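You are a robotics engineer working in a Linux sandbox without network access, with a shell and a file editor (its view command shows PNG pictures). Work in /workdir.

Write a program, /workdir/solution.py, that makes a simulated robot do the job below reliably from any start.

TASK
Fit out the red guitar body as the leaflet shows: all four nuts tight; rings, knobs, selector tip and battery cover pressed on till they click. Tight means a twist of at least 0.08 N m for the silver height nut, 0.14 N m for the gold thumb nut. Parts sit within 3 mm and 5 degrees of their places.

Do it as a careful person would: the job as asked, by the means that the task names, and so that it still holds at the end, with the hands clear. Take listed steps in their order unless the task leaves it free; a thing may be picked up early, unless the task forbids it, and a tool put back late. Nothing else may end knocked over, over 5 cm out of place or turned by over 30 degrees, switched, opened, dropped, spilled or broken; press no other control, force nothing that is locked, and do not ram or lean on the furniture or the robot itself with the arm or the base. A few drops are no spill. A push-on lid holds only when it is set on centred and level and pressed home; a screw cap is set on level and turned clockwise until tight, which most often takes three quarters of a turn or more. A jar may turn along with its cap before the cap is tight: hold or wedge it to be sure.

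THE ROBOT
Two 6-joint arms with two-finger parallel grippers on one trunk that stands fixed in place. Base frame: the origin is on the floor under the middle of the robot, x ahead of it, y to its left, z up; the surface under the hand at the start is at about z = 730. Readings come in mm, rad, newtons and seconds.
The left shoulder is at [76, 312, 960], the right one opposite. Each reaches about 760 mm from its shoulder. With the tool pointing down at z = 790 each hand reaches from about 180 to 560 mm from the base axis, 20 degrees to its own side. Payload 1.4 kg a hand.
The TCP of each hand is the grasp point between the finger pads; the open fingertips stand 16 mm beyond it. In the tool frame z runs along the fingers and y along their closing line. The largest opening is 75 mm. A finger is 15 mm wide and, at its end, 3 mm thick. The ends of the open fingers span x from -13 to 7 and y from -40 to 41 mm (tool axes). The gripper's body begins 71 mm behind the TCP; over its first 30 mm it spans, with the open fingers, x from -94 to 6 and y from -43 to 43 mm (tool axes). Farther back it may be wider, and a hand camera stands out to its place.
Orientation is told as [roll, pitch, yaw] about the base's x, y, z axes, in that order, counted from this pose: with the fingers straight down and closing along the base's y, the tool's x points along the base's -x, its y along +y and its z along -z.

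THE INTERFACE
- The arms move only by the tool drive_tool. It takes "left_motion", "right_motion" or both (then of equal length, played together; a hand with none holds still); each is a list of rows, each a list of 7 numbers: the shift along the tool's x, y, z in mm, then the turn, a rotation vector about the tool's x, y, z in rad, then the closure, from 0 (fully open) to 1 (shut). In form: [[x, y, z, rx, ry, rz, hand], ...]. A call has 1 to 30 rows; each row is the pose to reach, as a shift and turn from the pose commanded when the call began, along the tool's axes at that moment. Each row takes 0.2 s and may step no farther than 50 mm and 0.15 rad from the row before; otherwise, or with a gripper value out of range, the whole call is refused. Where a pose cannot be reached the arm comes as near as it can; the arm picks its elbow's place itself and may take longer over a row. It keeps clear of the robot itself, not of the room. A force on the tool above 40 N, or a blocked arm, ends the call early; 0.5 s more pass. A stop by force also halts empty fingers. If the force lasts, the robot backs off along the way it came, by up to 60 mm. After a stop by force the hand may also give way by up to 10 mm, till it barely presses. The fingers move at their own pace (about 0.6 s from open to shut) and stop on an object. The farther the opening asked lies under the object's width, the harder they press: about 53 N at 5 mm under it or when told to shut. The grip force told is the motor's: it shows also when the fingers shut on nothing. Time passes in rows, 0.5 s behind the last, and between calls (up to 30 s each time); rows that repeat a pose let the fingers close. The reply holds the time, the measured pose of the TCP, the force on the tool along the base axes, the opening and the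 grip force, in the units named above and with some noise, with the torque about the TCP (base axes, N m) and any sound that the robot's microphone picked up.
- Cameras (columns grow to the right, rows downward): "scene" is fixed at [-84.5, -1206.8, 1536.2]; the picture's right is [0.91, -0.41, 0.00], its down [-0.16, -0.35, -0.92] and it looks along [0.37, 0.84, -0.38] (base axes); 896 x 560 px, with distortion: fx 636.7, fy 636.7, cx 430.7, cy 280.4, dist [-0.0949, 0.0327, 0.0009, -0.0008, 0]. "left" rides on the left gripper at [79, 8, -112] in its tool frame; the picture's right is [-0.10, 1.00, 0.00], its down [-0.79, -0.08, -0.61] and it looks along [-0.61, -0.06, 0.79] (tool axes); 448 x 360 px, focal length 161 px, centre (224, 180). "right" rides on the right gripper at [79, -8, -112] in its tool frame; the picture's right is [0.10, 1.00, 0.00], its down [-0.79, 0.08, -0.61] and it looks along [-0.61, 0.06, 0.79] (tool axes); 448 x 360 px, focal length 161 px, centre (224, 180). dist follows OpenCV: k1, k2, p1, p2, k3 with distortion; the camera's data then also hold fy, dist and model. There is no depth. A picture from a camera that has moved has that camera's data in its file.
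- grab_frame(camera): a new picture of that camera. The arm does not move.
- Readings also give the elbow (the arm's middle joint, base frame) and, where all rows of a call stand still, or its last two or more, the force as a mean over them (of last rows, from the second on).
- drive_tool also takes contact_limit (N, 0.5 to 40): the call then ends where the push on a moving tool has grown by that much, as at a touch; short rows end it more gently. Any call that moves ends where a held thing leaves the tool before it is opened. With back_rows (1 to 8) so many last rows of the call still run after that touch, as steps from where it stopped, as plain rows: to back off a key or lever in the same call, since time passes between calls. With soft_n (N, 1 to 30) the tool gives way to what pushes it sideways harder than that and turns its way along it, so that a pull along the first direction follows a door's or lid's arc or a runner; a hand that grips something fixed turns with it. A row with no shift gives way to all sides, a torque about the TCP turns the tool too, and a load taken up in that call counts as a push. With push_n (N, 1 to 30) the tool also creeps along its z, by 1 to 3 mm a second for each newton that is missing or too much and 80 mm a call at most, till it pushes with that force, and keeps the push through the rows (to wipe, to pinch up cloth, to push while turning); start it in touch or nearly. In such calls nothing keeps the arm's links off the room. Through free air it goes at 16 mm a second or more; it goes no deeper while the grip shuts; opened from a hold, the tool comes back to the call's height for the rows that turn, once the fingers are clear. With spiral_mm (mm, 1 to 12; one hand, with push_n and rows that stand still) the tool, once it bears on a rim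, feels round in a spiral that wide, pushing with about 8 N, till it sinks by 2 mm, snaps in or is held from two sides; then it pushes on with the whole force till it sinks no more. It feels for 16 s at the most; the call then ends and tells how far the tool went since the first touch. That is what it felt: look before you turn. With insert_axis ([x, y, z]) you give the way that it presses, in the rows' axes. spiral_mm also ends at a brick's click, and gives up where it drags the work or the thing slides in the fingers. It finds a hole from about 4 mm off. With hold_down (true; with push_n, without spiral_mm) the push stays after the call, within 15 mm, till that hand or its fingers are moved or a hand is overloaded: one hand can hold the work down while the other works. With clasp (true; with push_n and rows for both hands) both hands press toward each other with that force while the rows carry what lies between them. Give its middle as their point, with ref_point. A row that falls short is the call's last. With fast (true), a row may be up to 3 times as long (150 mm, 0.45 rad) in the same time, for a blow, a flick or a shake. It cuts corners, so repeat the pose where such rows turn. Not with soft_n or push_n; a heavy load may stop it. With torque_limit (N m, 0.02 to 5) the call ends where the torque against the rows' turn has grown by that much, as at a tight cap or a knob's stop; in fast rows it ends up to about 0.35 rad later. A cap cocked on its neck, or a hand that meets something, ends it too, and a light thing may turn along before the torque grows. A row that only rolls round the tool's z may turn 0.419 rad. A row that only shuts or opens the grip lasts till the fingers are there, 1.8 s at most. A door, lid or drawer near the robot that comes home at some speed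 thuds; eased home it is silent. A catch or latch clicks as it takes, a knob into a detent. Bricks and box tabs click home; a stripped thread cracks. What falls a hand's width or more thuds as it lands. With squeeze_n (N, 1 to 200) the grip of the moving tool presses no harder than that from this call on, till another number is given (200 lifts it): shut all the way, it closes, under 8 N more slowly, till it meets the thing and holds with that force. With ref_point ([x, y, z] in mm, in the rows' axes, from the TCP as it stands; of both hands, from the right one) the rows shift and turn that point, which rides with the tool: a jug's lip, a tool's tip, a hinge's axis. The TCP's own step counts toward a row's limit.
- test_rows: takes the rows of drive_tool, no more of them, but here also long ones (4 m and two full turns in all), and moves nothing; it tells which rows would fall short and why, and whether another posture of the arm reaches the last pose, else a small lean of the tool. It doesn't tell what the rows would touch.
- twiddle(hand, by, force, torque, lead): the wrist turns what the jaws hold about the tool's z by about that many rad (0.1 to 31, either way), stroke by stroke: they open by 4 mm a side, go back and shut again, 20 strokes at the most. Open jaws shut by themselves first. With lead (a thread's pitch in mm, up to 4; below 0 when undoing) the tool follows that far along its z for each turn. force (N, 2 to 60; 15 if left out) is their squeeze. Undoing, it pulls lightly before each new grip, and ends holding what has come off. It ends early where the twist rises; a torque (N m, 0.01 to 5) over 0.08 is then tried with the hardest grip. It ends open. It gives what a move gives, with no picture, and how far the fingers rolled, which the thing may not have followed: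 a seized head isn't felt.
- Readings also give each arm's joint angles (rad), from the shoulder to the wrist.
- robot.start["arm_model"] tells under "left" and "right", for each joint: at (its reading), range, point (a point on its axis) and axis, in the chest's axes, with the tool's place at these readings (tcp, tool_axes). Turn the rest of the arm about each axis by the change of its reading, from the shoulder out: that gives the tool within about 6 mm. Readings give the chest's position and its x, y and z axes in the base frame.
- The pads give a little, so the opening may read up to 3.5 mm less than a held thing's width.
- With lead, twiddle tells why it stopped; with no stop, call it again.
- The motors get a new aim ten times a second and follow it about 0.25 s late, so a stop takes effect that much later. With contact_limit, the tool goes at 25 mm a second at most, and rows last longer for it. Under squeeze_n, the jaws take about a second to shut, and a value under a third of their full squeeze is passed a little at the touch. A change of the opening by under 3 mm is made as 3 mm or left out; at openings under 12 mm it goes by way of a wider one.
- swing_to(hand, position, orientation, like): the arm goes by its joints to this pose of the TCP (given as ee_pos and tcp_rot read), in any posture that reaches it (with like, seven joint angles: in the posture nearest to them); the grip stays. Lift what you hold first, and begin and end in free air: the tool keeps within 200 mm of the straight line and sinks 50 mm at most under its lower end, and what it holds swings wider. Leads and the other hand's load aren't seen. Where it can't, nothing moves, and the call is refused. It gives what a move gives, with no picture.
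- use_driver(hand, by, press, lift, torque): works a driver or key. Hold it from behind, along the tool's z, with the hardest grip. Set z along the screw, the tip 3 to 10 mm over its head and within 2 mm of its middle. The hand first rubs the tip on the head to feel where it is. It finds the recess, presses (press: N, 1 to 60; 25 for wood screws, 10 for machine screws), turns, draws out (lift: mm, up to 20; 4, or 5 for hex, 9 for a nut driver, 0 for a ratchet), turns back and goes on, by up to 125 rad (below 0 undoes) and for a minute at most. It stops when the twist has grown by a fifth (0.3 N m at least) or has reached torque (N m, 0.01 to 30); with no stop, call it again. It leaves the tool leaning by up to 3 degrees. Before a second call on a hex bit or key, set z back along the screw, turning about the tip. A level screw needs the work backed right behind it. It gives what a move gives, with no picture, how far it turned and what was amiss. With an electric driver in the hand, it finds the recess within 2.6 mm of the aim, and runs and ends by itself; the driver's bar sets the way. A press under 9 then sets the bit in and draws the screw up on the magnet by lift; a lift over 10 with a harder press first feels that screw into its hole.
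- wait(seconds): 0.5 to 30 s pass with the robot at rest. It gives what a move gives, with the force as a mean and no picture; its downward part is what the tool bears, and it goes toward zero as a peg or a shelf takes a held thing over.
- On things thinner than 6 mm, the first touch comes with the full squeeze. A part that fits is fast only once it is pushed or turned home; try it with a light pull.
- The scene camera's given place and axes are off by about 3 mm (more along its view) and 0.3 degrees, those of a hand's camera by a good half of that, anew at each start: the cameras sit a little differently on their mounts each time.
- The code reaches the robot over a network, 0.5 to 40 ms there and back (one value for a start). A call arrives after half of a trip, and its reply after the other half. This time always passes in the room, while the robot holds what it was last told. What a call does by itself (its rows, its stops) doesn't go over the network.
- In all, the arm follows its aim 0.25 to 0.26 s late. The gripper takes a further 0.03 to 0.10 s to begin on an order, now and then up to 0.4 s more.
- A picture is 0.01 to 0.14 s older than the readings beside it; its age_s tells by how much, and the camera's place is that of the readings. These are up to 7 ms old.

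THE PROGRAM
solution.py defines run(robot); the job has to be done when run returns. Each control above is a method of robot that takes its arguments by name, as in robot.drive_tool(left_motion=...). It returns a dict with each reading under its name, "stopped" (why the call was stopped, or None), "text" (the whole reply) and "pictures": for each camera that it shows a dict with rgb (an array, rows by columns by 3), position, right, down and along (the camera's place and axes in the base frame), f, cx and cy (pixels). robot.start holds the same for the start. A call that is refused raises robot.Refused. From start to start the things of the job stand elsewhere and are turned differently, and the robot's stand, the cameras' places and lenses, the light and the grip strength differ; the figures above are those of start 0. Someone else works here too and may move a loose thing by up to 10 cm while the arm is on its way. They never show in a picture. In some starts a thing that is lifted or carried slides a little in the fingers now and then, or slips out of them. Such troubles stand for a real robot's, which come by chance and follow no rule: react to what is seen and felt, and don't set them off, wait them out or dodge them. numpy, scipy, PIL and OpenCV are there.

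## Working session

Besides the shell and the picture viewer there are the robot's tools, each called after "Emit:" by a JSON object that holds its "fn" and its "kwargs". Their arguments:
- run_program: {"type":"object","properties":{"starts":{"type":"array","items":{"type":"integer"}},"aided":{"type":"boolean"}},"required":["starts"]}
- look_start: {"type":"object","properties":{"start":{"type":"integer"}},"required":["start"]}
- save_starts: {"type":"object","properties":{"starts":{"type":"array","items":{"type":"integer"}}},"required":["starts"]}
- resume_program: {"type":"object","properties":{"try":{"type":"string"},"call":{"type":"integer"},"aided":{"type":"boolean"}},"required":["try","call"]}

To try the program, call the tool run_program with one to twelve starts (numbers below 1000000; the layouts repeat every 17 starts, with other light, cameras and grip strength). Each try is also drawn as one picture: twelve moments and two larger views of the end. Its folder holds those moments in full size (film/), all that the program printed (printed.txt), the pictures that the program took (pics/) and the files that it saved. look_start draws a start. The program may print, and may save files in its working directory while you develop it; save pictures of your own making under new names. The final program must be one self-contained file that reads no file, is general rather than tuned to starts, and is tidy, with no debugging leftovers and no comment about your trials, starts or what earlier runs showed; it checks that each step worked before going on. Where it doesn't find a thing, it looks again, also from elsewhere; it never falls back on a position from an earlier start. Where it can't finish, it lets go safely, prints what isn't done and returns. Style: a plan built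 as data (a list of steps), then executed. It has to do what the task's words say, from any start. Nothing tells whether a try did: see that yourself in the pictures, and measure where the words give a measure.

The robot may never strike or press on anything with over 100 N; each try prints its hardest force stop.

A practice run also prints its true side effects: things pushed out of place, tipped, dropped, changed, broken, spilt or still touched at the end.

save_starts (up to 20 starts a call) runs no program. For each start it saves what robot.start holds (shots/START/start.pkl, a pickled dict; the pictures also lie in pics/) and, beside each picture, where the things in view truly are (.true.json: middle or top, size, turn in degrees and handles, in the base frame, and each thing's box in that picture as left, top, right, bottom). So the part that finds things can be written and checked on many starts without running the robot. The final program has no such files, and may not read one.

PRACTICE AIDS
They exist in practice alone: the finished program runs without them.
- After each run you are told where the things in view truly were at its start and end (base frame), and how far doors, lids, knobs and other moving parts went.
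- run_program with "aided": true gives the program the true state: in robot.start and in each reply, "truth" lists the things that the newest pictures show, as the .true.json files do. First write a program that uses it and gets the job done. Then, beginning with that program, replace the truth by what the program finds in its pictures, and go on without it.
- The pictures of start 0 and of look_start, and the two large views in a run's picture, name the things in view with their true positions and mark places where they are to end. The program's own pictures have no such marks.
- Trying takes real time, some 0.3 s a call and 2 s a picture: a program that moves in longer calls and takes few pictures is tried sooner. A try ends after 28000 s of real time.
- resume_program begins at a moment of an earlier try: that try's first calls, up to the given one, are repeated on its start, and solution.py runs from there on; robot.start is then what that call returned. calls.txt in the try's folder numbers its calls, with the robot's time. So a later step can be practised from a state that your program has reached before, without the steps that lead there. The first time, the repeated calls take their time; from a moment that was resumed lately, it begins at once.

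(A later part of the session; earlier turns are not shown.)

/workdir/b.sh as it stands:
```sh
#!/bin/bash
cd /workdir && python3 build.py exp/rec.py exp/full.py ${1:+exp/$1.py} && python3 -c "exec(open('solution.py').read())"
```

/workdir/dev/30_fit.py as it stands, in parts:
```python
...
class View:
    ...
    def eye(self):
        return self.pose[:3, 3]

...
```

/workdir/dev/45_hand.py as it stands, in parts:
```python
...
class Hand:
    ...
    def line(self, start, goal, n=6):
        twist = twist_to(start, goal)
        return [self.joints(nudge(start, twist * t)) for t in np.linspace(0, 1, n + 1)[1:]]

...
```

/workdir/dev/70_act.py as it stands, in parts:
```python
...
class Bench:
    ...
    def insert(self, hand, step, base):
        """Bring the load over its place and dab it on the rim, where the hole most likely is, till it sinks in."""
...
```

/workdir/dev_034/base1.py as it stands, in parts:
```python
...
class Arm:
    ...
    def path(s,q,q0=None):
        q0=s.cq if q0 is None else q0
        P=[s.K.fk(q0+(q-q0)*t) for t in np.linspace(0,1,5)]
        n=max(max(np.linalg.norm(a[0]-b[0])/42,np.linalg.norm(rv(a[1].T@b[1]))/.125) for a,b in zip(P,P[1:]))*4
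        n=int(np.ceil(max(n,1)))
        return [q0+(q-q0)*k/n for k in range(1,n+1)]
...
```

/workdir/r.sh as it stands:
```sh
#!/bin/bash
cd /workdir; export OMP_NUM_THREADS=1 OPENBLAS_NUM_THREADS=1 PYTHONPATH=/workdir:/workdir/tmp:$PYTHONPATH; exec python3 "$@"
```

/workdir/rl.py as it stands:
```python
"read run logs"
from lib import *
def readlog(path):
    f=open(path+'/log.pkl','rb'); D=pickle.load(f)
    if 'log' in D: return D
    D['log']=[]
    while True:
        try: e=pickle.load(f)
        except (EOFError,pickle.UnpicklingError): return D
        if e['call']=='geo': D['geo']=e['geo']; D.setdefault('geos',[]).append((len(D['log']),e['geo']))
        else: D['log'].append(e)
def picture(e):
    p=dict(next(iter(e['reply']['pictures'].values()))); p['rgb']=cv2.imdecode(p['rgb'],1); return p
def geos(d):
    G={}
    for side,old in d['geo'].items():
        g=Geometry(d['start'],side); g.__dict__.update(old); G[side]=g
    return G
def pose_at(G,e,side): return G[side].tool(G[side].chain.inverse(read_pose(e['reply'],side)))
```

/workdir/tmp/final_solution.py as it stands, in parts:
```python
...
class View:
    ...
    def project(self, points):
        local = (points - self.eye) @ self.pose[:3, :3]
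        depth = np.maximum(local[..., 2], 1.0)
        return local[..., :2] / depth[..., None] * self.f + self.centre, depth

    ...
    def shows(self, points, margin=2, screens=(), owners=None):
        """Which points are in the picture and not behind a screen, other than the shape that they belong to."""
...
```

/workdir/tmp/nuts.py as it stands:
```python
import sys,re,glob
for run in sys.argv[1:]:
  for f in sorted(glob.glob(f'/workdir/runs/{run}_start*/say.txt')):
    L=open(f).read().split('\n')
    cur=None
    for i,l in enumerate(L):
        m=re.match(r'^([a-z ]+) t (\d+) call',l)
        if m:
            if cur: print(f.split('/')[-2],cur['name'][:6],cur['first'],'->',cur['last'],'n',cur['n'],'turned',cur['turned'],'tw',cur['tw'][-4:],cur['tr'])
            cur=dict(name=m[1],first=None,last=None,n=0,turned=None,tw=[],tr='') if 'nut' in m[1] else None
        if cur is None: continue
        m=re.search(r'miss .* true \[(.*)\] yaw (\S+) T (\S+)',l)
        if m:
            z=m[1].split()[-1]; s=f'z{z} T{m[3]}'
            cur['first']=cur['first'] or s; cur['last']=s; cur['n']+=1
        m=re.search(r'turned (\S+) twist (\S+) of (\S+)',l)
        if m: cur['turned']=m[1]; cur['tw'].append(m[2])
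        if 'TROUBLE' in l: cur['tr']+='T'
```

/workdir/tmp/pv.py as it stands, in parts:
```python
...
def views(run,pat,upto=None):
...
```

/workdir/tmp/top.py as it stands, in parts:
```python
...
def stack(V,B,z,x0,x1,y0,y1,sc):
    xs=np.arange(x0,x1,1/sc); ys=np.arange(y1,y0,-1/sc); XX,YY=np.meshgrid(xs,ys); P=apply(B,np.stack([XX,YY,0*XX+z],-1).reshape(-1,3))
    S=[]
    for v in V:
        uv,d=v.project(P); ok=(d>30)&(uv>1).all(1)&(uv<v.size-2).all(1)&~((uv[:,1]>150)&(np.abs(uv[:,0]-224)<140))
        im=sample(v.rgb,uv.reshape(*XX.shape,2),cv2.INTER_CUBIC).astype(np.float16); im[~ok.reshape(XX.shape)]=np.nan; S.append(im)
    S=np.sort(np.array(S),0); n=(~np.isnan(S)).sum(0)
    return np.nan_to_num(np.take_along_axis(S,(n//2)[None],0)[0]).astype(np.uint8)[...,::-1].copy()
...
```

```bash
cd /workdir && ls runs/033_start4 runs/032_start174; python3 tmp/ov.py 033 | cut -c1-200; tmp/sec.sh 032_start174 "^bridge" "^thumb" 150 | head -30; ./r.sh tmp/pv.py 032_start174 "bridge" 31 207 -43 110 12; cat runs/033_start4/printed.txt | head -30 | cut -c1-200; sed -n 1,100p dev/40_arm.py
```

```text
runs/032_start174:
calls.txt
film
film.png
log.pkl
pics
printed.txt
say.txt
solution.py

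runs/033_start4:
pics
bridge t 1491 call 665 real 902 cpu 61
 seen [-0.03] [0.61] [-68.7 157.3 -43. ] T0 err [-1.1 -0.6 0. ] trueT 0
 seen [0.26] [0.61] [-78.8 158.1 -43. ] T0 err [-11.2 0.2 0. ] trueT 0
 plan inf take inf onward 5.7 stops 0
 seen [-1.07] [0.1] [-74.2 113.7 5. ] T180 err [-6.5 -44.2 48. ] trueT 0
 seen [-0.79] [0.09] [-90.5 113.9 7. ] T90 err [-22.8 -44. 50. ] trueT 0
 seen [-0.56] [0.1] [-65.7 119.4 7. ] T90 err [1.9 -38.5 50. ] trueT 0
 seen [0.13] [0.59] [-69.6 157.1 -43. ] T0 err [-2. -0.8 0. ] trueT 0
 searching for the bridge
 seen [0.47] [0.64] [-69.1 156.9 -43. ] T0 err [-1.5 -1. 0. ] trueT 0
 plan inf take inf onward 5.7 stops 0
 slide by [-70. 0. 0.] left tilt 57
 miss [-0.9 4.5 11.6] z -13.4 F [5.8, 0.1, 8.5] w 0.0
 miss [1.1 0.3 -4.5] z -29.5 F [9.4, -4.8, -1.7] w 0.0
 miss [5.1 -1.7 -3. ] z -28.0 F [12.4, -6.5, -1.7] w 0.0
 TROUBLE no way was found to take the bridge | 
 seen [0.16] [0.71] [-69.3 156.9 -43. ] T0 err [-1.6 -1. 0. ] trueT 0
 plan inf take inf onward 5.7 stops 0
 seen [0.07] [0.5] [-68.8 153. -43. ] T0 err [-1.1 -4.9 0. ] trueT 0
 seen [0.29] [0.56] [-68.4 157.7 -43. ] T0 err [-0.7 -0.2 0. ] trueT 0
 plan inf take inf onward 5.7 stops 0
 slide by [-150. 0. 0.] left tilt 57
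 miss [-0.5 3.2 12.2] z -12.9 F [-2.8, 1.2, 8.4] w 0.0
 miss [1.5 -0.9 -4.2] z -29.3 F [9.7, -5.9, -1.8] w 0.0
 miss [5.8 -2.9 -2.6] z -27.6 F [11.5, -5.1, -2.3] w 0.0
 miss [-2.8 -3.3 -1.9] z -26.9 F [9.3, -2.7, -0.8] w 0.0
 miss [-1.5 -1.1 -1.8] z -26.9 F [-10.9, -2.3, 7.8] w 0.0
 ring has moved from [-231.3 86.7 -32. ] to [-280.8 86.7 -32. ]
 seen [-0.14] [0.46] [-250.7 136.5 -18.8] T145 err [-183.1 -21.4 24.2] trueT 0
 seen [-0.44] [0.29] [-249.1 121. -27.2] T110 err [-181.4 -36.9 15.8] trueT 0

# ---------------------------------------------------------------- the arms

JOINTS = [0, 1, 3, 4, 5, 6]  # the readings of the six real joints
STIFFNESS = np.array([80, 80, 80, 10, 10, 10.0])  # N m per rad
FRICTION = np.array([0.51, 0.97, 0.23, 0.12, 0.13, 0.13])  # N m in each joint without a load
LOAD_FRICTION = np.array([0, 0.133, 0.197, 0.06, 0.21, 0])  # and the share of its load that adds to it
DROOP = np.array([0, 0.028, 0.07, 0, 0, 0])  # the share of its load that a motor does not make up for
FLEX = np.array([0, 0.06, 0.043, 0.083, 0.083, 0])  # how far a link bends for each rad that its joint trails
HAND_BALLS = np.array([[87, 0, -116, 34], [-40, 0, -62, 86], [-15, 0, -7, 52], [-53, 0, -163, 44.0]])  # middle, radius
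TRUNK_CORNER = (154.0, 846.0)  # x and z of the edge of the block that the arms stand on


def read_pose(reply, side):
    roll, pitch, yaw = reply[side + "_tcp_rot"]
    return frame(reply[side + "_ee_pos"], rot(yaw * Z) @ rot(pitch * Y) @ rot(roll * X) @ DOWN)


class Chain:
    """The kinematics of one arm: a turning shoulder, three joints in one plane, and a wrist."""

    def __init__(self, start, side):
        model = start["arm_model"][side]
        self.low, self.high = np.array(model["range"])[JOINTS].T
        self.points = np.array(model["point"])[JOINTS] + start["chest position"]
        self.axes = unit(np.array(model["axis"])[JOINTS])
        self.tool = frame(np.add(model["tcp"], start["chest position"]), np.array(model["tool_axes"]).T)
        self.tool, axes, self.points = self.links(-np.array(model["at"])[JOINTS])
        self.axes, self.tool[:3, :3] = axes.round(), self.tool[:3, :3].round()
        self.mirror, self.shoulder = -self.axes[0, 2], self.points[0]
        self.points[:, 1] = self.shoulder[1]
        self.points[4] = self.points[5] = self.points[3] + Z * (self.points[4, 2] - self.points[3, 2])
        self.wrist = apply(inv(self.tool), self.points[4]) * [1, 0, 1]
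        self.tool[:3, 3] = self.points[4] - self.tool[:3, :3] @ self.wrist

    def links(self, q):
        """The tool's pose, and each joint's axis and place."""
        R, t, axes, points = np.eye(3), np.zeros(3), [], []
        for axis, point, turn in zip(self.axes, self.points, q):
            axes.append(R @ axis)
            points.append(R @ point + t)
            R = R @ rot(axis * turn)
            t = points[-1] - R @ point
        return frame(t, R) @ self.tool, np.array(axes), np.array(points)

    def forward(self, q):
        return self.links(q)[0]

    def jacobian(self, q, origin=None):
        T, axes, points = self.links(q)
        return np.vstack([cross(axes, (T[:3, 3] if origin is None else origin) - points).T, axes.T])

    def inverse(self, T):
        """The joint angles for one pose or many; NaN where it is too far or too near."""
        offset, upper, fore, hand = np.diff(self.points[:5], axis=0)
        wrist = T[..., :3, :3] @ self.wrist + T[..., :3, 3] - self.shoulder
        azimuth = np.arctan2(wrist[..., 1], wrist[..., 0])
        c, s = np.cos(azimuth)[..., None], np.sin(azimuth)[..., None]
        out, side, up = c * T[..., 0, :3] + s * T[..., 1, :3], c * T[..., 1, :3] - s * T[..., 0, :3], T[..., 2, :3]
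        pitch = np.arctan2(out[..., 2], up[..., 2]) % (2 * np.pi)
        swing = np.arccos(np.clip(-self.mirror * side[..., 2], -1, 1))
        u = np.cos(pitch)[..., None] * out - np.sin(pitch)[..., None] * up
        roll = self.mirror * np.arctan2(u[..., 1], u[..., 0])
        r = np.hypot(wrist[..., 0], wrist[..., 1]) - offset[0] - hand[2] * np.sin(pitch)
        z = wrist[..., 2] - offset[2] - hand[2] * np.cos(pitch)
        a, b = np.linalg.norm(upper), np.linalg.norm(fore)
        cosine = (r * r + z * z - a * a - b * b) / (2 * a * b)
        bend = np.arccos(np.where(np.abs(cosine) <= 1, cosine, np.nan))
        lift = np.arctan2(r, z) - np.arctan2(b * np.sin(bend), a + b * np.cos(bend))
        elbow = bend - np.arctan2(fore[0], fore[2])
        return np.stack([-self.mirror * azimuth, lift, elbow, pitch - lift - elbow, swing, roll], -1)

    def room(self, q):
        """How far (rad) these angles stay from the joints' limits and from a straight elbow."""
        low = np.maximum(self.low, [-1.3, -9, 0.55, -9, 0.5, -9])
        high = np.minimum(self.high, [1.3, 9, 9, 9, 2.6, 9])
        return np.nan_to_num(np.minimum(q - low, high - q), nan=-1).min(-1)

    def clear(self, T):
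        """How far the hand at each pose stays from the trunk, and its camera from the shoulder."""
        balls = HAND_BALLS[:, :3] @ np.swapaxes(T[..., :3, :3], -1, -2) + T[..., None, :3, 3]
        trunk = np.linalg.norm(np.maximum(balls[..., ::2] - TRUNK_CORNER, 0), axis=-1) - HAND_BALLS[:, 3]
        return np.minimum(trunk.min(-1), np.linalg.norm(balls[..., 0, :2] - self.shoulder[:2], axis=-1) - 95)

    def friction(self, q):
        """How far each joint trails its command while it moves."""
        return (FRICTION + LOAD_FRICTION * np.abs(self.gravity(q))) / STIFFNESS

    def gravity(self, q):
        """Roughly the weight's torque (N m) about each joint."""
        T, axes, points = self.links(q)
        masses = [(1.3, points[2], 2), (1.0, points[3], 3), (0.9, apply(T, [-44, 0, -125]), 6)]
        return sum(-0.00981 * m * cross(axes, p - points)[:, 2] * (np.arange(6) < n) for m, p, n in masses)


def camera_pose(picture):
    axes = np.c_[picture["right"], picture["down"], picture["along"]]
    return frame(picture["position"], rot(rotvec(axes)))

Traceback (most recent call last):
  File "/workdir/tmp/ov.py", line 4, in <module>
    L=open(d+'/say.txt').read().split('\n'); out=[]; cur=None; n=int(d.split('start')[1])
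      ~~~~^^^^^^^^^^^^^^
FileNotFoundError: [Errno 2] No such file or directory: '/workdir/runs/033_start4/say.txt'
cat: runs/033_start4/printed.txt: No such file or directory
```

View /workdir/tmp/a.png

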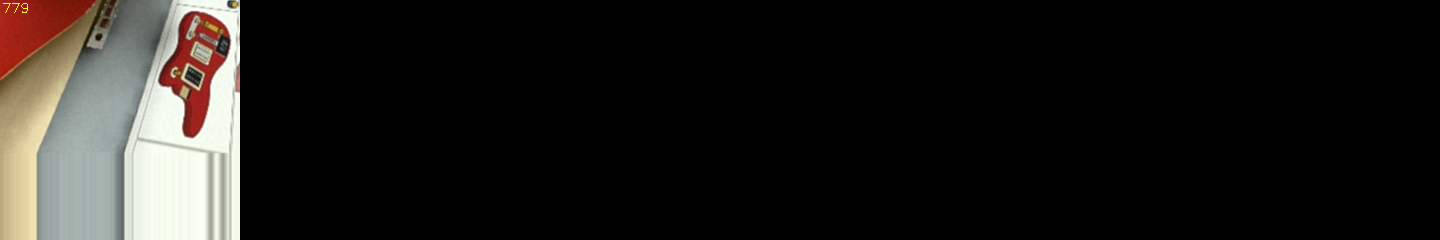

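View /workdir/runs/032_start174/film.png

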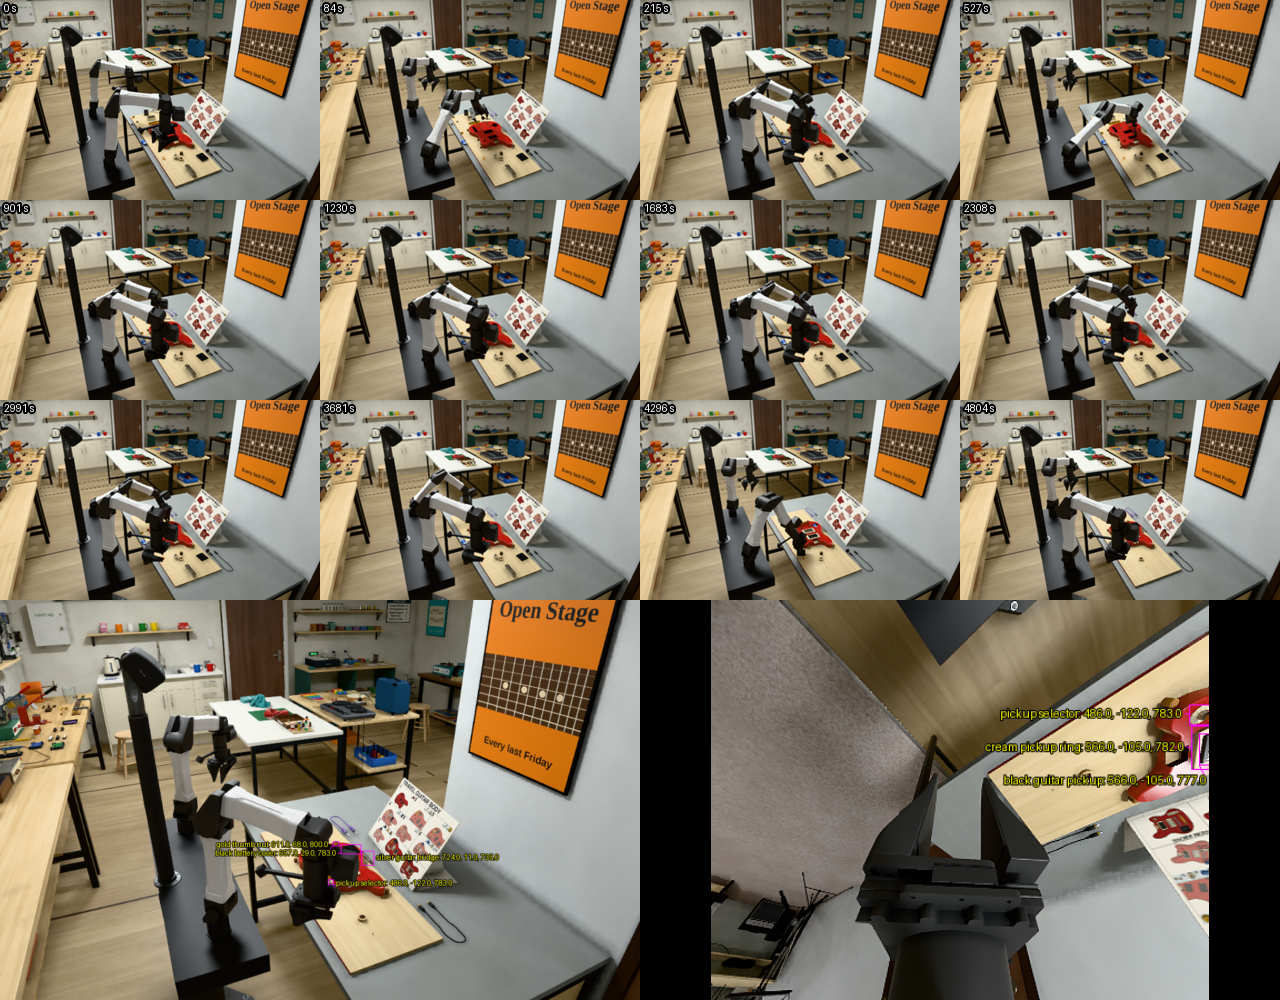

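```bash
cd /workdir && cat tmp/label035.txt | cut -c1-200; sed -n '/^FINGERS/,/^def hand_pieces/p' dev/20_shapes.py; sed -n '/^def finger/,/^FINGERS/p' dev/20_shapes.py; grep -n "hand_at" -A12 dev/25_kinds.py dev/20_shapes.py | head -50; cat dev/50_body.py; sed -n '100,200p' dev/40_arm.py
```

```text
035_start194 89 low 5 w 3.5; 035_start193 64 low 0 w 3.3; 
   (8, 'orange selector tip', 565, -283, 748, 161, 89) 5 0.79/0.69035_start195 58 low 1 w 2.8; 035_start198 68 low 0 w 3.0; 
FINGERS = {side: finger_shape(side) for side in (-1, 1)}
PALM = Shape().prism(rectangle(104, 96, -42), -101, -60, weight=0).lathe((34, -240), (34, -101), x=-44, weight=0)


def hand_pieces(width):
def finger_shape(side):
    """One finger about the TCP, with its inner face at y = 0, and the outline that the camera sees."""
    def section(front, back, outer, outer_back):
        return np.array([[front, 0], [front, outer], [back, outer_back], [back, 0]]) * [1, side]
    waist = (section(7, -22, 5.2, 3), -7)
    shape = Shape(2).solid((section(7, -5, 2, 2), 15.5), waist, weight=0)
    shape.solid(waist, (section(8, -80, 26, 12), -64), weight=0)
    facing = unit(np.array([0.6, 0, -0.8]))
    for nodes in ([[8.1, 0.7, 13.7], [6.8, 4.2, 3.5], [6.8, 5.2, -7.5], [7.7, 20.4, -47.5]],
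                  [[-3.7, -0.4, 13.7], [-17, -0.4, -1.5], [-49.5, 1.9, -37.5]]):
        nodes = np.array(nodes) * [1, side, 1]
        for a, b in zip(nodes, nodes[1:]):
            shape.line(a, b, facing, facing)
    return shape


FINGERS = {side: finger_shape(side) for side in (-1, 1)}
dev/25_kinds.py:37:def hand_at(width, camera_y=0.0):
dev/25_kinds.py-38-    return HAND + HAND_CAMERA * camera_y + HAND_OPENS * np.asarray(width, float)[..., None, None]
dev/25_kinds.py-39-
dev/25_kinds.py-40-
dev/25_kinds.py-41-@dataclass(eq=False)
dev/25_kinds.py-42-class Pinch:
dev/25_kinds.py-43-    """Two opposite sides of a part: the middle between them, the closing line, the width,
dev/25_kinds.py-44-    and half of the line along which the pads should touch."""
dev/25_kinds.py-45-    centre: tuple
dev/25_kinds.py-46-    axis: np.ndarray
dev/25_kinds.py-47-    width: float
dev/25_kinds.py-48-    line: np.ndarray
dev/25_kinds.py-49-    cost: float = 0.0
--
dev/25_kinds.py:124:                if self.shape.gap(apply(T, hand_at(pinch.width + 2) + np.arange(-3, 3)[:, None, None] * Z)).min() > 0:
dev/25_kinds.py-125-                    poses.append(T)
dev/25_kinds.py-126-                    rows.append((i, lean, pinch.cost + 8 / held, pinch.width, pinch.final))
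dev/25_kinds.py-127-        pinch, lean, cost, width, final = np.array(rows).T
dev/25_kinds.py-128-        return SimpleNamespace(poses=np.array(poses), pinch=pinch.astype(int), lean=lean.astype(int),
dev/25_kinds.py-129-                               cost=cost, width=width, final=final > 0)
dev/25_kinds.py-130-
dev/25_kinds.py-131-    @functools.cached_property
dev/25_kinds.py-132-    def toppled(self):
dev/25_kinds.py-133-        """For each slant, and each grasp of the part held so aslant, the like grasp of the upright part."""
dev/25_kinds.py-134-        g, steps, found = self.grasps, round(self.topple * LEANS / (2 * np.pi)), {}
dev/25_kinds.py-135-        for step, j in itertools.product(range(-steps, steps + 1), range(len(g.cost))):
dev/25_kinds.py-136-            R = rot(2 * np.pi * step / LEANS * g.poses[j, :3, 1])


# ---------------------------------------------------------------- finding the guitar body

BODY_VIEWS = ((510, 0, 330), (510, 0, 260), (500, 150, 330), (500, -150, 330), (400, 0, 380), (620, 0, 380))


def spot_body(view):
    """The pose of the red body's outline in a picture, in the frame of the camera's pose."""
    cell, half = 4.0, 52
    rgb = view.pixels
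    red = np.where((rgb[..., 0] > 1.7 * rgb[..., 1:].max(2)) & (rgb[..., 0] > 45), 1, -1).astype(np.float32)
    xs, ys = np.meshgrid(np.arange(50, 1000, cell), np.arange(-550, 550, cell))
    ground = np.stack([xs, ys, np.full_like(xs, BODY_Z)], -1)
    plan = sample(red, view.project(ground)[0]) * view.shows(ground.reshape(-1, 3)).reshape(xs.shape)
    best = (0, None)
    for yaw in np.arange(72) * np.pi / 36:
        outline = (OUTLINE @ rot(yaw * Z)[:2, :2].T / cell + half).round().astype(np.int32)
        stencil = cv2.polylines(np.zeros((2 * half + 1,) * 2, np.float32), [outline], True, -1, 9)
        match = cv2.matchTemplate(plan.astype(np.float32), cv2.fillPoly(stencil, [outline], 1), cv2.TM_CCORR)
        _, score, _, (i, j) = cv2.minMaxLoc(match)
        if score / np.abs(stencil).sum() > best[0]:
            best = (score / np.abs(stencil).sum(), frame(ground[j + half, i + half], rot(yaw * Z)))
    return best[1] if best[0] > 0.3 else None


def learn_from(hand, view, marks, screens=FIXTURES, on_body=False):
    """Fit the board's marks or the body's to a picture, and let the arm learn from it.

    Gives the marks' pose, or None if they were not made out.
    """
    geometry = hand.geometry
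    expected = geometry.marks(on_body)

    def fitted(stride, reaches, n=1):
        cov = geometry.doubt(hand.q, hand.lag, on_body=on_body) + spread([stride, stride, 0], [0, 0, stride / 300])
        steps = set(stride * np.arange(-n, n + 1))
        shifts = itertools.product(steps, steps, {-stride, 0, stride})
        starts = [frame([x, y, 0], rot(turn / 170 * Z)) @ expected for x, y, turn in shifts]
        return max((fit([view], marks, T, cov, reaches, expected, screens) for T in starts), key=lambda r: r.found)

    result = fitted(0 if geometry.lessons else 12, (8, 6, 4, 3, 2) if geometry.lessons < 10 else (5, 3, 2))
    if geometry.lessons and result.score < 0.5 and result.amount > 60:
        wider = fitted(7, (5, 3, 2), 2)
        say(f"    wider {result.score:.2f} {wider.score:.2f} {wider.pose[:3, 3]}")
        if wider.score > result.score + 0.2:
            result = wider
            geometry.loosen(4, 2)
    note(tag="marks", score=result.score, amount=result.amount, pose=inv(expected) @ result.pose, play=on_body)
    if result.score < 0.5 or result.amount < (20 if geometry.lessons else 90):
        return None
    geometry.learn(hand.q, hand.lag, view.pose, result, on_body)
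    change = hand.pose @ inv(view.tool)
    view.move(change)
    return change @ result.pose


def find_body(hand, marks):
    """Look for the body from one place after another, until its pockets are made out."""
    def view_of(x, y, distance):
        goal = hand.reachable_gaze(np.array([x, y, 0.0]), distance, 0.3)
        if goal is None:
            raise Trouble("a view was out of reach")
        hand.travel(goal, 4)
        return hand.look()

    for place in BODY_VIEWS:
        with contextlib.suppress(Trouble):
            hand.geometry.reset(frame([0, 0, BODY_Z]))
            view = view_of(*place)
            view.move(hand.geometry.body)
            body = spot_body(view)
            if body is not None:
                hand.geometry.reset(body)
                if learn_from(hand, view_of(-20, 0, 240), marks) is not None:
                    return
    raise Trouble("the guitar body was not found")

class Geometry:
    """Where a hand and its camera truly are over the board, given what the motors read.

    The unknowns are the pose of the robot's base, each joint's offset and sag, the first joint's play, the tool's
    seat and the body's shift between its pegs. They are learnt from sightings of the body and the board.
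    """

    SPREAD = np.r_[0.01, [0.03] * 2, [0.05] * 3, 0.002, 0.002, 0.008, 0.01, 0.1,
                   [0.3] * 3, [0.002] * 3, 0.3, 0.3, 0.001]
    USUAL = np.r_[np.zeros(6), 0.001, 0, 0.01, 0.02, -0.5, np.zeros(9)]
    BASE_SPREAD = np.array([30, 30, 3, 0.01, 0.01, 0.1])

    def __init__(self, start, side):
        self.chain = Chain(start, side)
        self.mount = inv(read_pose(start, side)) @ camera_pose(start["pictures"][side])
        self.mount[:3, 3] = 79, 7.7 * self.chain.mirror, -112.4
        self.reset(frame([0, 0, BODY_Z]))

    def reset(self, body):
        """Start anew from a rough pose of the body in the base frame."""
        self.body, self.errors, self.lessons = body, self.USUAL, 0
        self.cov = np.diag(np.r_[self.BASE_SPREAD, self.SPREAD] ** 2)
        self.loosen(0, 0)

    def loosen(self, board, body):
        """Sum up the sightings so far, and allow that the board, and the body on it, have since moved about so far."""
        self.cov[:6, :6] += spread([board, board, 0], [0, 0, board / 400])
        self.cov[-3:, -3:] += np.diag([body, body, body / 170]) ** 2
        self.prior, self.sightings = (self.body, self.errors, np.linalg.inv(self.cov)), []

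    def basis(self, q, lag):
        return np.c_[np.eye(6), np.diag(self.chain.gravity(q))[:, 1:5], np.eye(6)[:, 0] * lag]

    def true_joints(self, q, lag):
        return q - FLEX * lag + self.basis(q, lag) @ self.errors[:11]

    def seat(self):
        return frame(self.errors[11:14], rot(self.errors[14:17]))

    def marks(self, on_body):
        """The pose of the body's marks, or of the board's."""
        return frame([*self.errors[17:19], 0], rot(self.errors[19] * Z)) if on_body else np.eye(4)

    def tool(self, q, lag=0.0):
        return inv(self.body) @ self.chain.forward(self.true_joints(q, lag)) @ self.seat()

    def rough_joints(self, goals):
        """About the readings for each of these tool poses; NaN where the arm can't take it."""
        T = self.body @ goals
        return np.where(self.chain.clear(T)[..., None] > 8, self.chain.inverse(T) - self.errors[:6], np.nan)

    def joints(self, goal):
        """The readings at which the tool is truly at the goal."""
        q = self.chain.inverse(self.body @ goal @ inv(self.seat()))
        return q - self.basis(q - self.errors[:6], 0.0) @ self.errors[:11] if np.isfinite(q).all() else q

    def slope(self, q, lag, origin=np.zeros(3), on_body=False):
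        """How the unknowns move a frame at this origin that rides with the hand, over the board or over the body."""
        basis, T = self.basis(q, lag), self.tool(q, lag)
        back = np.kron(np.eye(2), self.body[:3, :3].T)
        joints = back @ self.chain.jacobian(self.true_joints(q, lag), apply(self.body, origin))
        seat = carry(T[:3, 3], origin) @ np.kron(np.eye(2), T[:3, :3])
        wobble = joints * [8e-4, 8e-4, 8e-4, 2e-3, 2e-3, 2e-3]
        away = -carry(np.zeros(3), origin)
        rates = np.c_[away @ back, joints @ basis, seat, away[:, [0, 1, 5]] * on_body]
        return rates, wobble @ wobble.T + spread(0.2, 5e-4)

    def doubt(self, q, lag, origin=np.zeros(3), on_body=False):
        """The covariance of where the hand's camera sees a frame at the origin."""
        J, noise = self.slope(q, lag, origin, on_body)
        return J @ self.cov @ J.T + noise

    def learn(self, q, lag, camera, result, on_body):
        """Take in a fit of marks to a picture that was taken to be from this camera pose."""
        weight = result.information @ np.linalg.inv(np.eye(6) + self.slope(q, lag)[1] @ result.information)
        self.sightings.append((q, lag, inv(camera) @ result.pose, weight, on_body))
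        self.lessons += 1
        for _ in range(2):
            body, errors, A = self.prior
            b = A @ np.r_[twist_to(self.body, body), errors - self.errors]
            for q, lag, seen, weight, on_body in self.sightings:
                miss = twist_to(self.marks(on_body), self.tool(q, lag) @ self.mount @ seen)
                J = self.slope(q, lag, on_body=on_body)[0]
                weight = weight / max(1, miss @ weight @ miss / 12) ** 0.5
                A, b = A + J.T @ weight @ J, b - J.T @ weight @ miss
            self.cov = np.linalg.inv(A)
            step = self.cov @ b
            self.body, self.errors = nudge(self.body, step[:6]), self.errors + step[6:]

    def fit_mount(self, pictures, width):
        """Find the camera's place on the hand from the outline of the open fingers."""
        pieces = [(shape.outline_only(), T) for shape, T in hand_pieces(width)[:2]]
        views = [View(picture, self.mount) for picture in pictures]
        result = fit(views, pieces, np.eye(4), spread(1.7, 0.002), (7, 5, 3, 2))
        if result.score > 0.5:
            self.mount = inv(result.pose) @ self.mount
```

```bash
cd /workdir && (LR=8e-4 nohup python3 net.py data/net7.pkl 15000 data/net6.pkl > tmp/net7.txt 2>&1 &) ; cat > tmp/map4.py <<'EOF'
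from rl import *
sys.path.insert(0,'/workdir/tmp')
from pv import views
run=sys.argv[1]
vs=views(run,sys.argv[2])
print(len(vs))
xs,ys=np.meshgrid(np.arange(-600,600,1.),np.arange(330,-280,-1.))
P=np.stack([xs,ys,np.full_like(xs,-46.)],-1)
best=np.full(xs.shape,np.inf); im=np.zeros(xs.shape+(3,),np.float32)
for v in vs[:int(sys.argv[3])]:
    uv,d=v.project(P); dist=np.linalg.norm(P-v.eye,axis=2); c=dist**2/np.maximum(v.eye[2]+46,1)
    ok=(uv[...,0]>2)&(uv[...,0]<445)&(uv[...,1]>2)&(uv[...,1]<357)&(d>0)&(c<best)
    ok[ok]=v.shows(P[ok],2)
    s=cv2.remap(v.rgb,uv[...,0].astype(np.float32),uv[...,1].astype(np.float32),cv2.INTER_LINEAR)
    im[ok]=s[ok]; best[ok]=c[ok]
im=np.ascontiguousarray(im[...,::-1].astype(np.uint8))
for x in range(-600,600,100): cv2.line(im,(x+600,0),(x+600,8),(0,255,255)); cv2.putText(im,str(x),(x+600,20),0,.4,(0,255,255))
for y in range(-200,330,50): cv2.line(im,(0,330-y),(8,330-y),(0,255,255)); cv2.putText(im,str(y),(10,334-y),0,.4,(0,255,255))
cv2.imwrite('/workdir/tmp/a.png',im)
EOF
head -12 runs/032_start174/say.txt | cut -c1-900; ./r.sh tmp/map4.py 032_start174 ".*" 400
```

```text
body [567.4 -57. ] known 17 ['bridge off 36']
height nut t 132 call 89 real 124 cpu 17
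  seen [1.22] [0.83] [-304.9 -155.9  -32. ] T0 err [-0.3  0.2  0. ] trueT 0
    plan 10.9 take 1.7 onward 7.2 stops 63
  seen [1.21, 1.02] [0.82, 0.69] [-304.9 -155.8  -32. ] T0 err [-0.3  0.3  0. ] trueT 0
  left tilt 38 final True opening 38 miss [-1.4 -0.6  0.4]
  width 17.4 of 20.0
    load 0.78 found 33/9 value 0.01 gain -0.09 moved 0.3 err [-0.5  0.6  0.4] trueT 0
  fitting at tilt 38 lift 0.0
    load 0.84 found 35/9 value -0.28 gain 0.02 moved 0.2 err [-1.3  0.3  0.6] trueT 2
    load 0.74 found 31/30 value 0.20 gain 0.00 moved 0.3 err [-1.  -0.1  0.7] trueT 0
  dab 0 aim [0. 0.] top 14.5 landed [-1.1 -0.3 12. ] now [-0.8 -0.   7. ]
310
```

View /workdir/tmp/a.png

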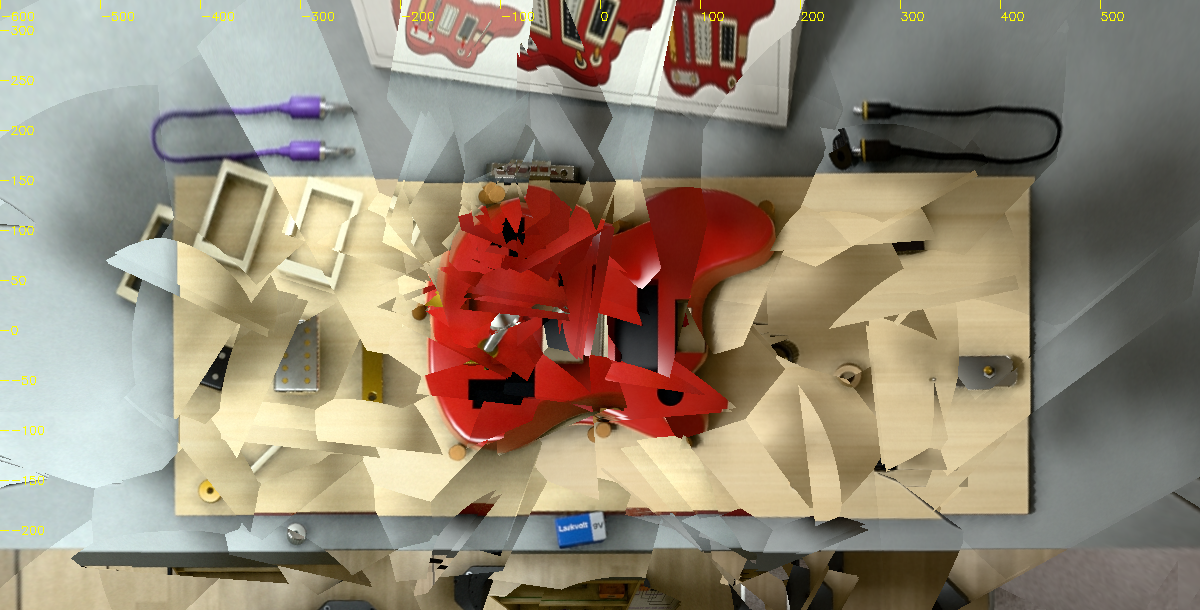

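```bash
cd /workdir && python3 tmp/nuts.py 035 | cut -c1-200 | head -30; ./r.sh tmp/end.py 035 | cut -c1-260; grep -h "pop\|crack\|thud" runs/035_start*/say.txt | sort | uniq -c | head; cat tmp/net7.txt
```

```text
035_start188 height z11. T0 -> z6. T0 n 25 turned 6.00 tw ['0.10', '0.22', '0.37', '0.31'] 
035_start188 height z11. T0 -> z6. T0 n 20 turned 6.06 tw ['0.16', '0.25', '0.38', '0.39'] 
035_start188 thumb  z28. T0 -> z22. T0 n 23 turned 6.43 tw ['0.11', '0.27', '0.32', '0.71'] 
035_start188 thumb  z28. T0 -> z22. T0 n 20 turned 6.16 tw ['0.51', '0.23', '0.29', '0.67'] 
035_start189 height z11. T0 -> z6. T0 n 26 turned 6.06 tw ['0.17', '0.20', '0.67', '0.59'] 
035_start189 height z11. T180 -> z6. T180 n 18 turned 6.13 tw ['0.20', '0.65', '0.08', '0.60'] 
035_start189 thumb  z28. T0 -> z22. T0 n 26 turned 6.13 tw ['0.10', '0.19', '0.35', '0.52'] 
035_start189 thumb  z28. T0 -> z22. T0 n 13 turned 6.03 tw ['0.12', '0.20', '0.37', '0.42'] 
035_start190 height z11. T0 -> z6. T0 n 22 turned 6.09 tw ['0.17', '0.23', '0.64', '0.27'] 
035_start190 height z11. T0 -> z6. T0 n 13 turned 6.03 tw ['0.11', '0.17', '0.41', '0.57'] 
035_start190 thumb  z28. T0 -> z22. T0 n 23 turned 6.25 tw ['0.22', '0.67', '0.17', '0.73'] 
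035_start190 thumb  z28. T0 -> z22. T0 n 14 turned 6.22 tw ['0.28', '0.31', '0.35', '0.60'] 
035_start192 height z11. T0 -> z6. T0 n 22 turned 6.15 tw ['0.14', '0.20', '0.49', '0.29'] 
035_start192 height z11. T0 -> z6. T0 n 13 turned 6.10 tw ['0.43', '0.14', '0.11', '0.60'] 
035_start192 thumb  z28. T0 -> z22. T0 n 23 turned 6.25 tw ['0.15', '0.37', '0.07', '0.33'] 
035_start192 thumb  z28. T0 -> z22. T0 n 14 turned 6.13 tw ['0.15', '0.27', '0.44', '0.36'] 
035_start193 height z11. T0 -> z6. T0 n 20 turned 6.10 tw ['0.15', '0.22', '0.32', '0.52'] 
035_start193 height z11. T0 -> z6. T0 n 14 turned 6.06 tw ['0.15', '0.22', '0.56', '0.51'] 
035_start193 thumb  z28. T0 -> z22. T0 n 23 turned 6.24 tw ['0.30', '0.52', '0.06', '0.54'] 
035_start193 thumb  z28. T0 -> z22. T0 n 14 turned 6.06 tw ['0.13', '0.20', '0.48', '0.32'] 
035_start194 height z11. T0 -> z6. T0 n 22 turned 6.15 tw ['0.27', '0.05', '0.74', '0.66'] 
035_start194 height z11. T0 -> z6. T0 n 20 turned 6.11 tw ['0.18', '0.23', '0.43', '0.32'] 
035_start194 thumb  z28. T0 -> z22. T0 n 26 turned 6.06 tw ['0.15', '0.20', '0.38', '0.37'] 
035_start194 thumb  z28. T0 -> z22. T0 n 15 turned 6.29 tw ['0.23', '0.23', '0.10', '0.37'] 
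035_start195 height z11. T0 -> z6. T0 n 26 turned 6.13 tw ['0.20', '0.54', '0.09', '0.54'] 
035_start195 height z11. T0 -> z6. T0 n 17 turned 6.03 tw ['0.18', '0.26', '0.60', '0.43'] 
035_start195 thumb  z28. T0 -> z22. T0 n 26 turned 6.29 tw ['0.11', '0.22', '0.26', '0.33'] 
035_start195 thumb  z28. T0 -> z22. T0 n 14 turned 6.13 tw ['0.13', '0.22', '0.39', '0.48'] 
035_start196 height z11. T0 -> z6. T0 n 13 turned 6.03 tw ['0.08', '0.22', '0.59', '0.42'] 
035_start196 height z11. T0 -> z6. T0 n 14 turned 6.10 tw ['0.11', '0.18', '0.60', '0.35'] 
035_start188 rot 1.1 MISSING black battery cover | black control knob +1.7 +0.0 z+23 T2
035_start189 rot -1.7 silver height nut -0.5 +0.2 z+0 T180 | MISSING black battery cover | black control knob -1.6 -1.9 z+21 T0
035_start190 rot -0.6 silver control plate +2.3 -0.2 z+0 T0 | black control knob +2.5 -0.9 z+0 T0 | black control knob +0.1 +1.5 z+25 T1
035_start192 rot -0.7 black control knob +1.0 -0.2 z+22 T2
035_start193 rot 0.1 black control knob +0.1 +1.2 z+23 T1
035_start194 rot -2.2 black control knob +3.1 +0.6 z+22 T0
035_start195 rot -2.2 silver control plate +2.3 -0.5 z+0 T0 | MISSING black battery cover | black control knob +2.5 -0.4 z+0 T0 | black control knob +2.0 -0.6 z+21 T1
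035_start196 rot -0.8 black control knob +2.4 +0.3 z+23 T1
035_start197 rot -0.9 black control knob -0.7 -1.2 z+23 T1
035_start198 rot 0.4 black control knob -2.4 +3.9 z+24 T0
100 9s loss 0.0677 up 0.126 /workdir/tmp/end.py:21: RuntimeWarning: Mean of empty slice.
  a,b=(A-A.mean(0))@[1,1j],(B-B.mean(0))@[1,1j]; r=(b*a.conj()).sum(); r/=abs(r)
numpy/_core/_methods.py:144: RuntimeWarning: invalid value encountered in scalar divide
  ret = ret.dtype.type(ret / rcount)
Traceback (most recent call last):
  File "/workdir/tmp/end.py", line 21, in <module>
    a,b=(A-A.mean(0))@[1,1j],(B-B.mean(0))@[1,1j]; r=(b*a.conj()).sum(); r/=abs(r)
        ~~~~~~~~~~~~~^~~~~~~
ValueError: matmul: Input operand 1 has a mismatch in its core dimension 0, with gufunc signature (n?,k),(k,m?)->(n?,m?) (size 2 is different from 0)
```

```bash
cd /workdir && ./b.sh && timeout 500 ./r.sh tmp/smoke.py 2>&1 | grep -v "^ " | tail -4; ./b.sh; cp -r dev dev_036
```

```text
battery cover 115 15
selector tip 118 15
knob 106 15
knob 99 15
```

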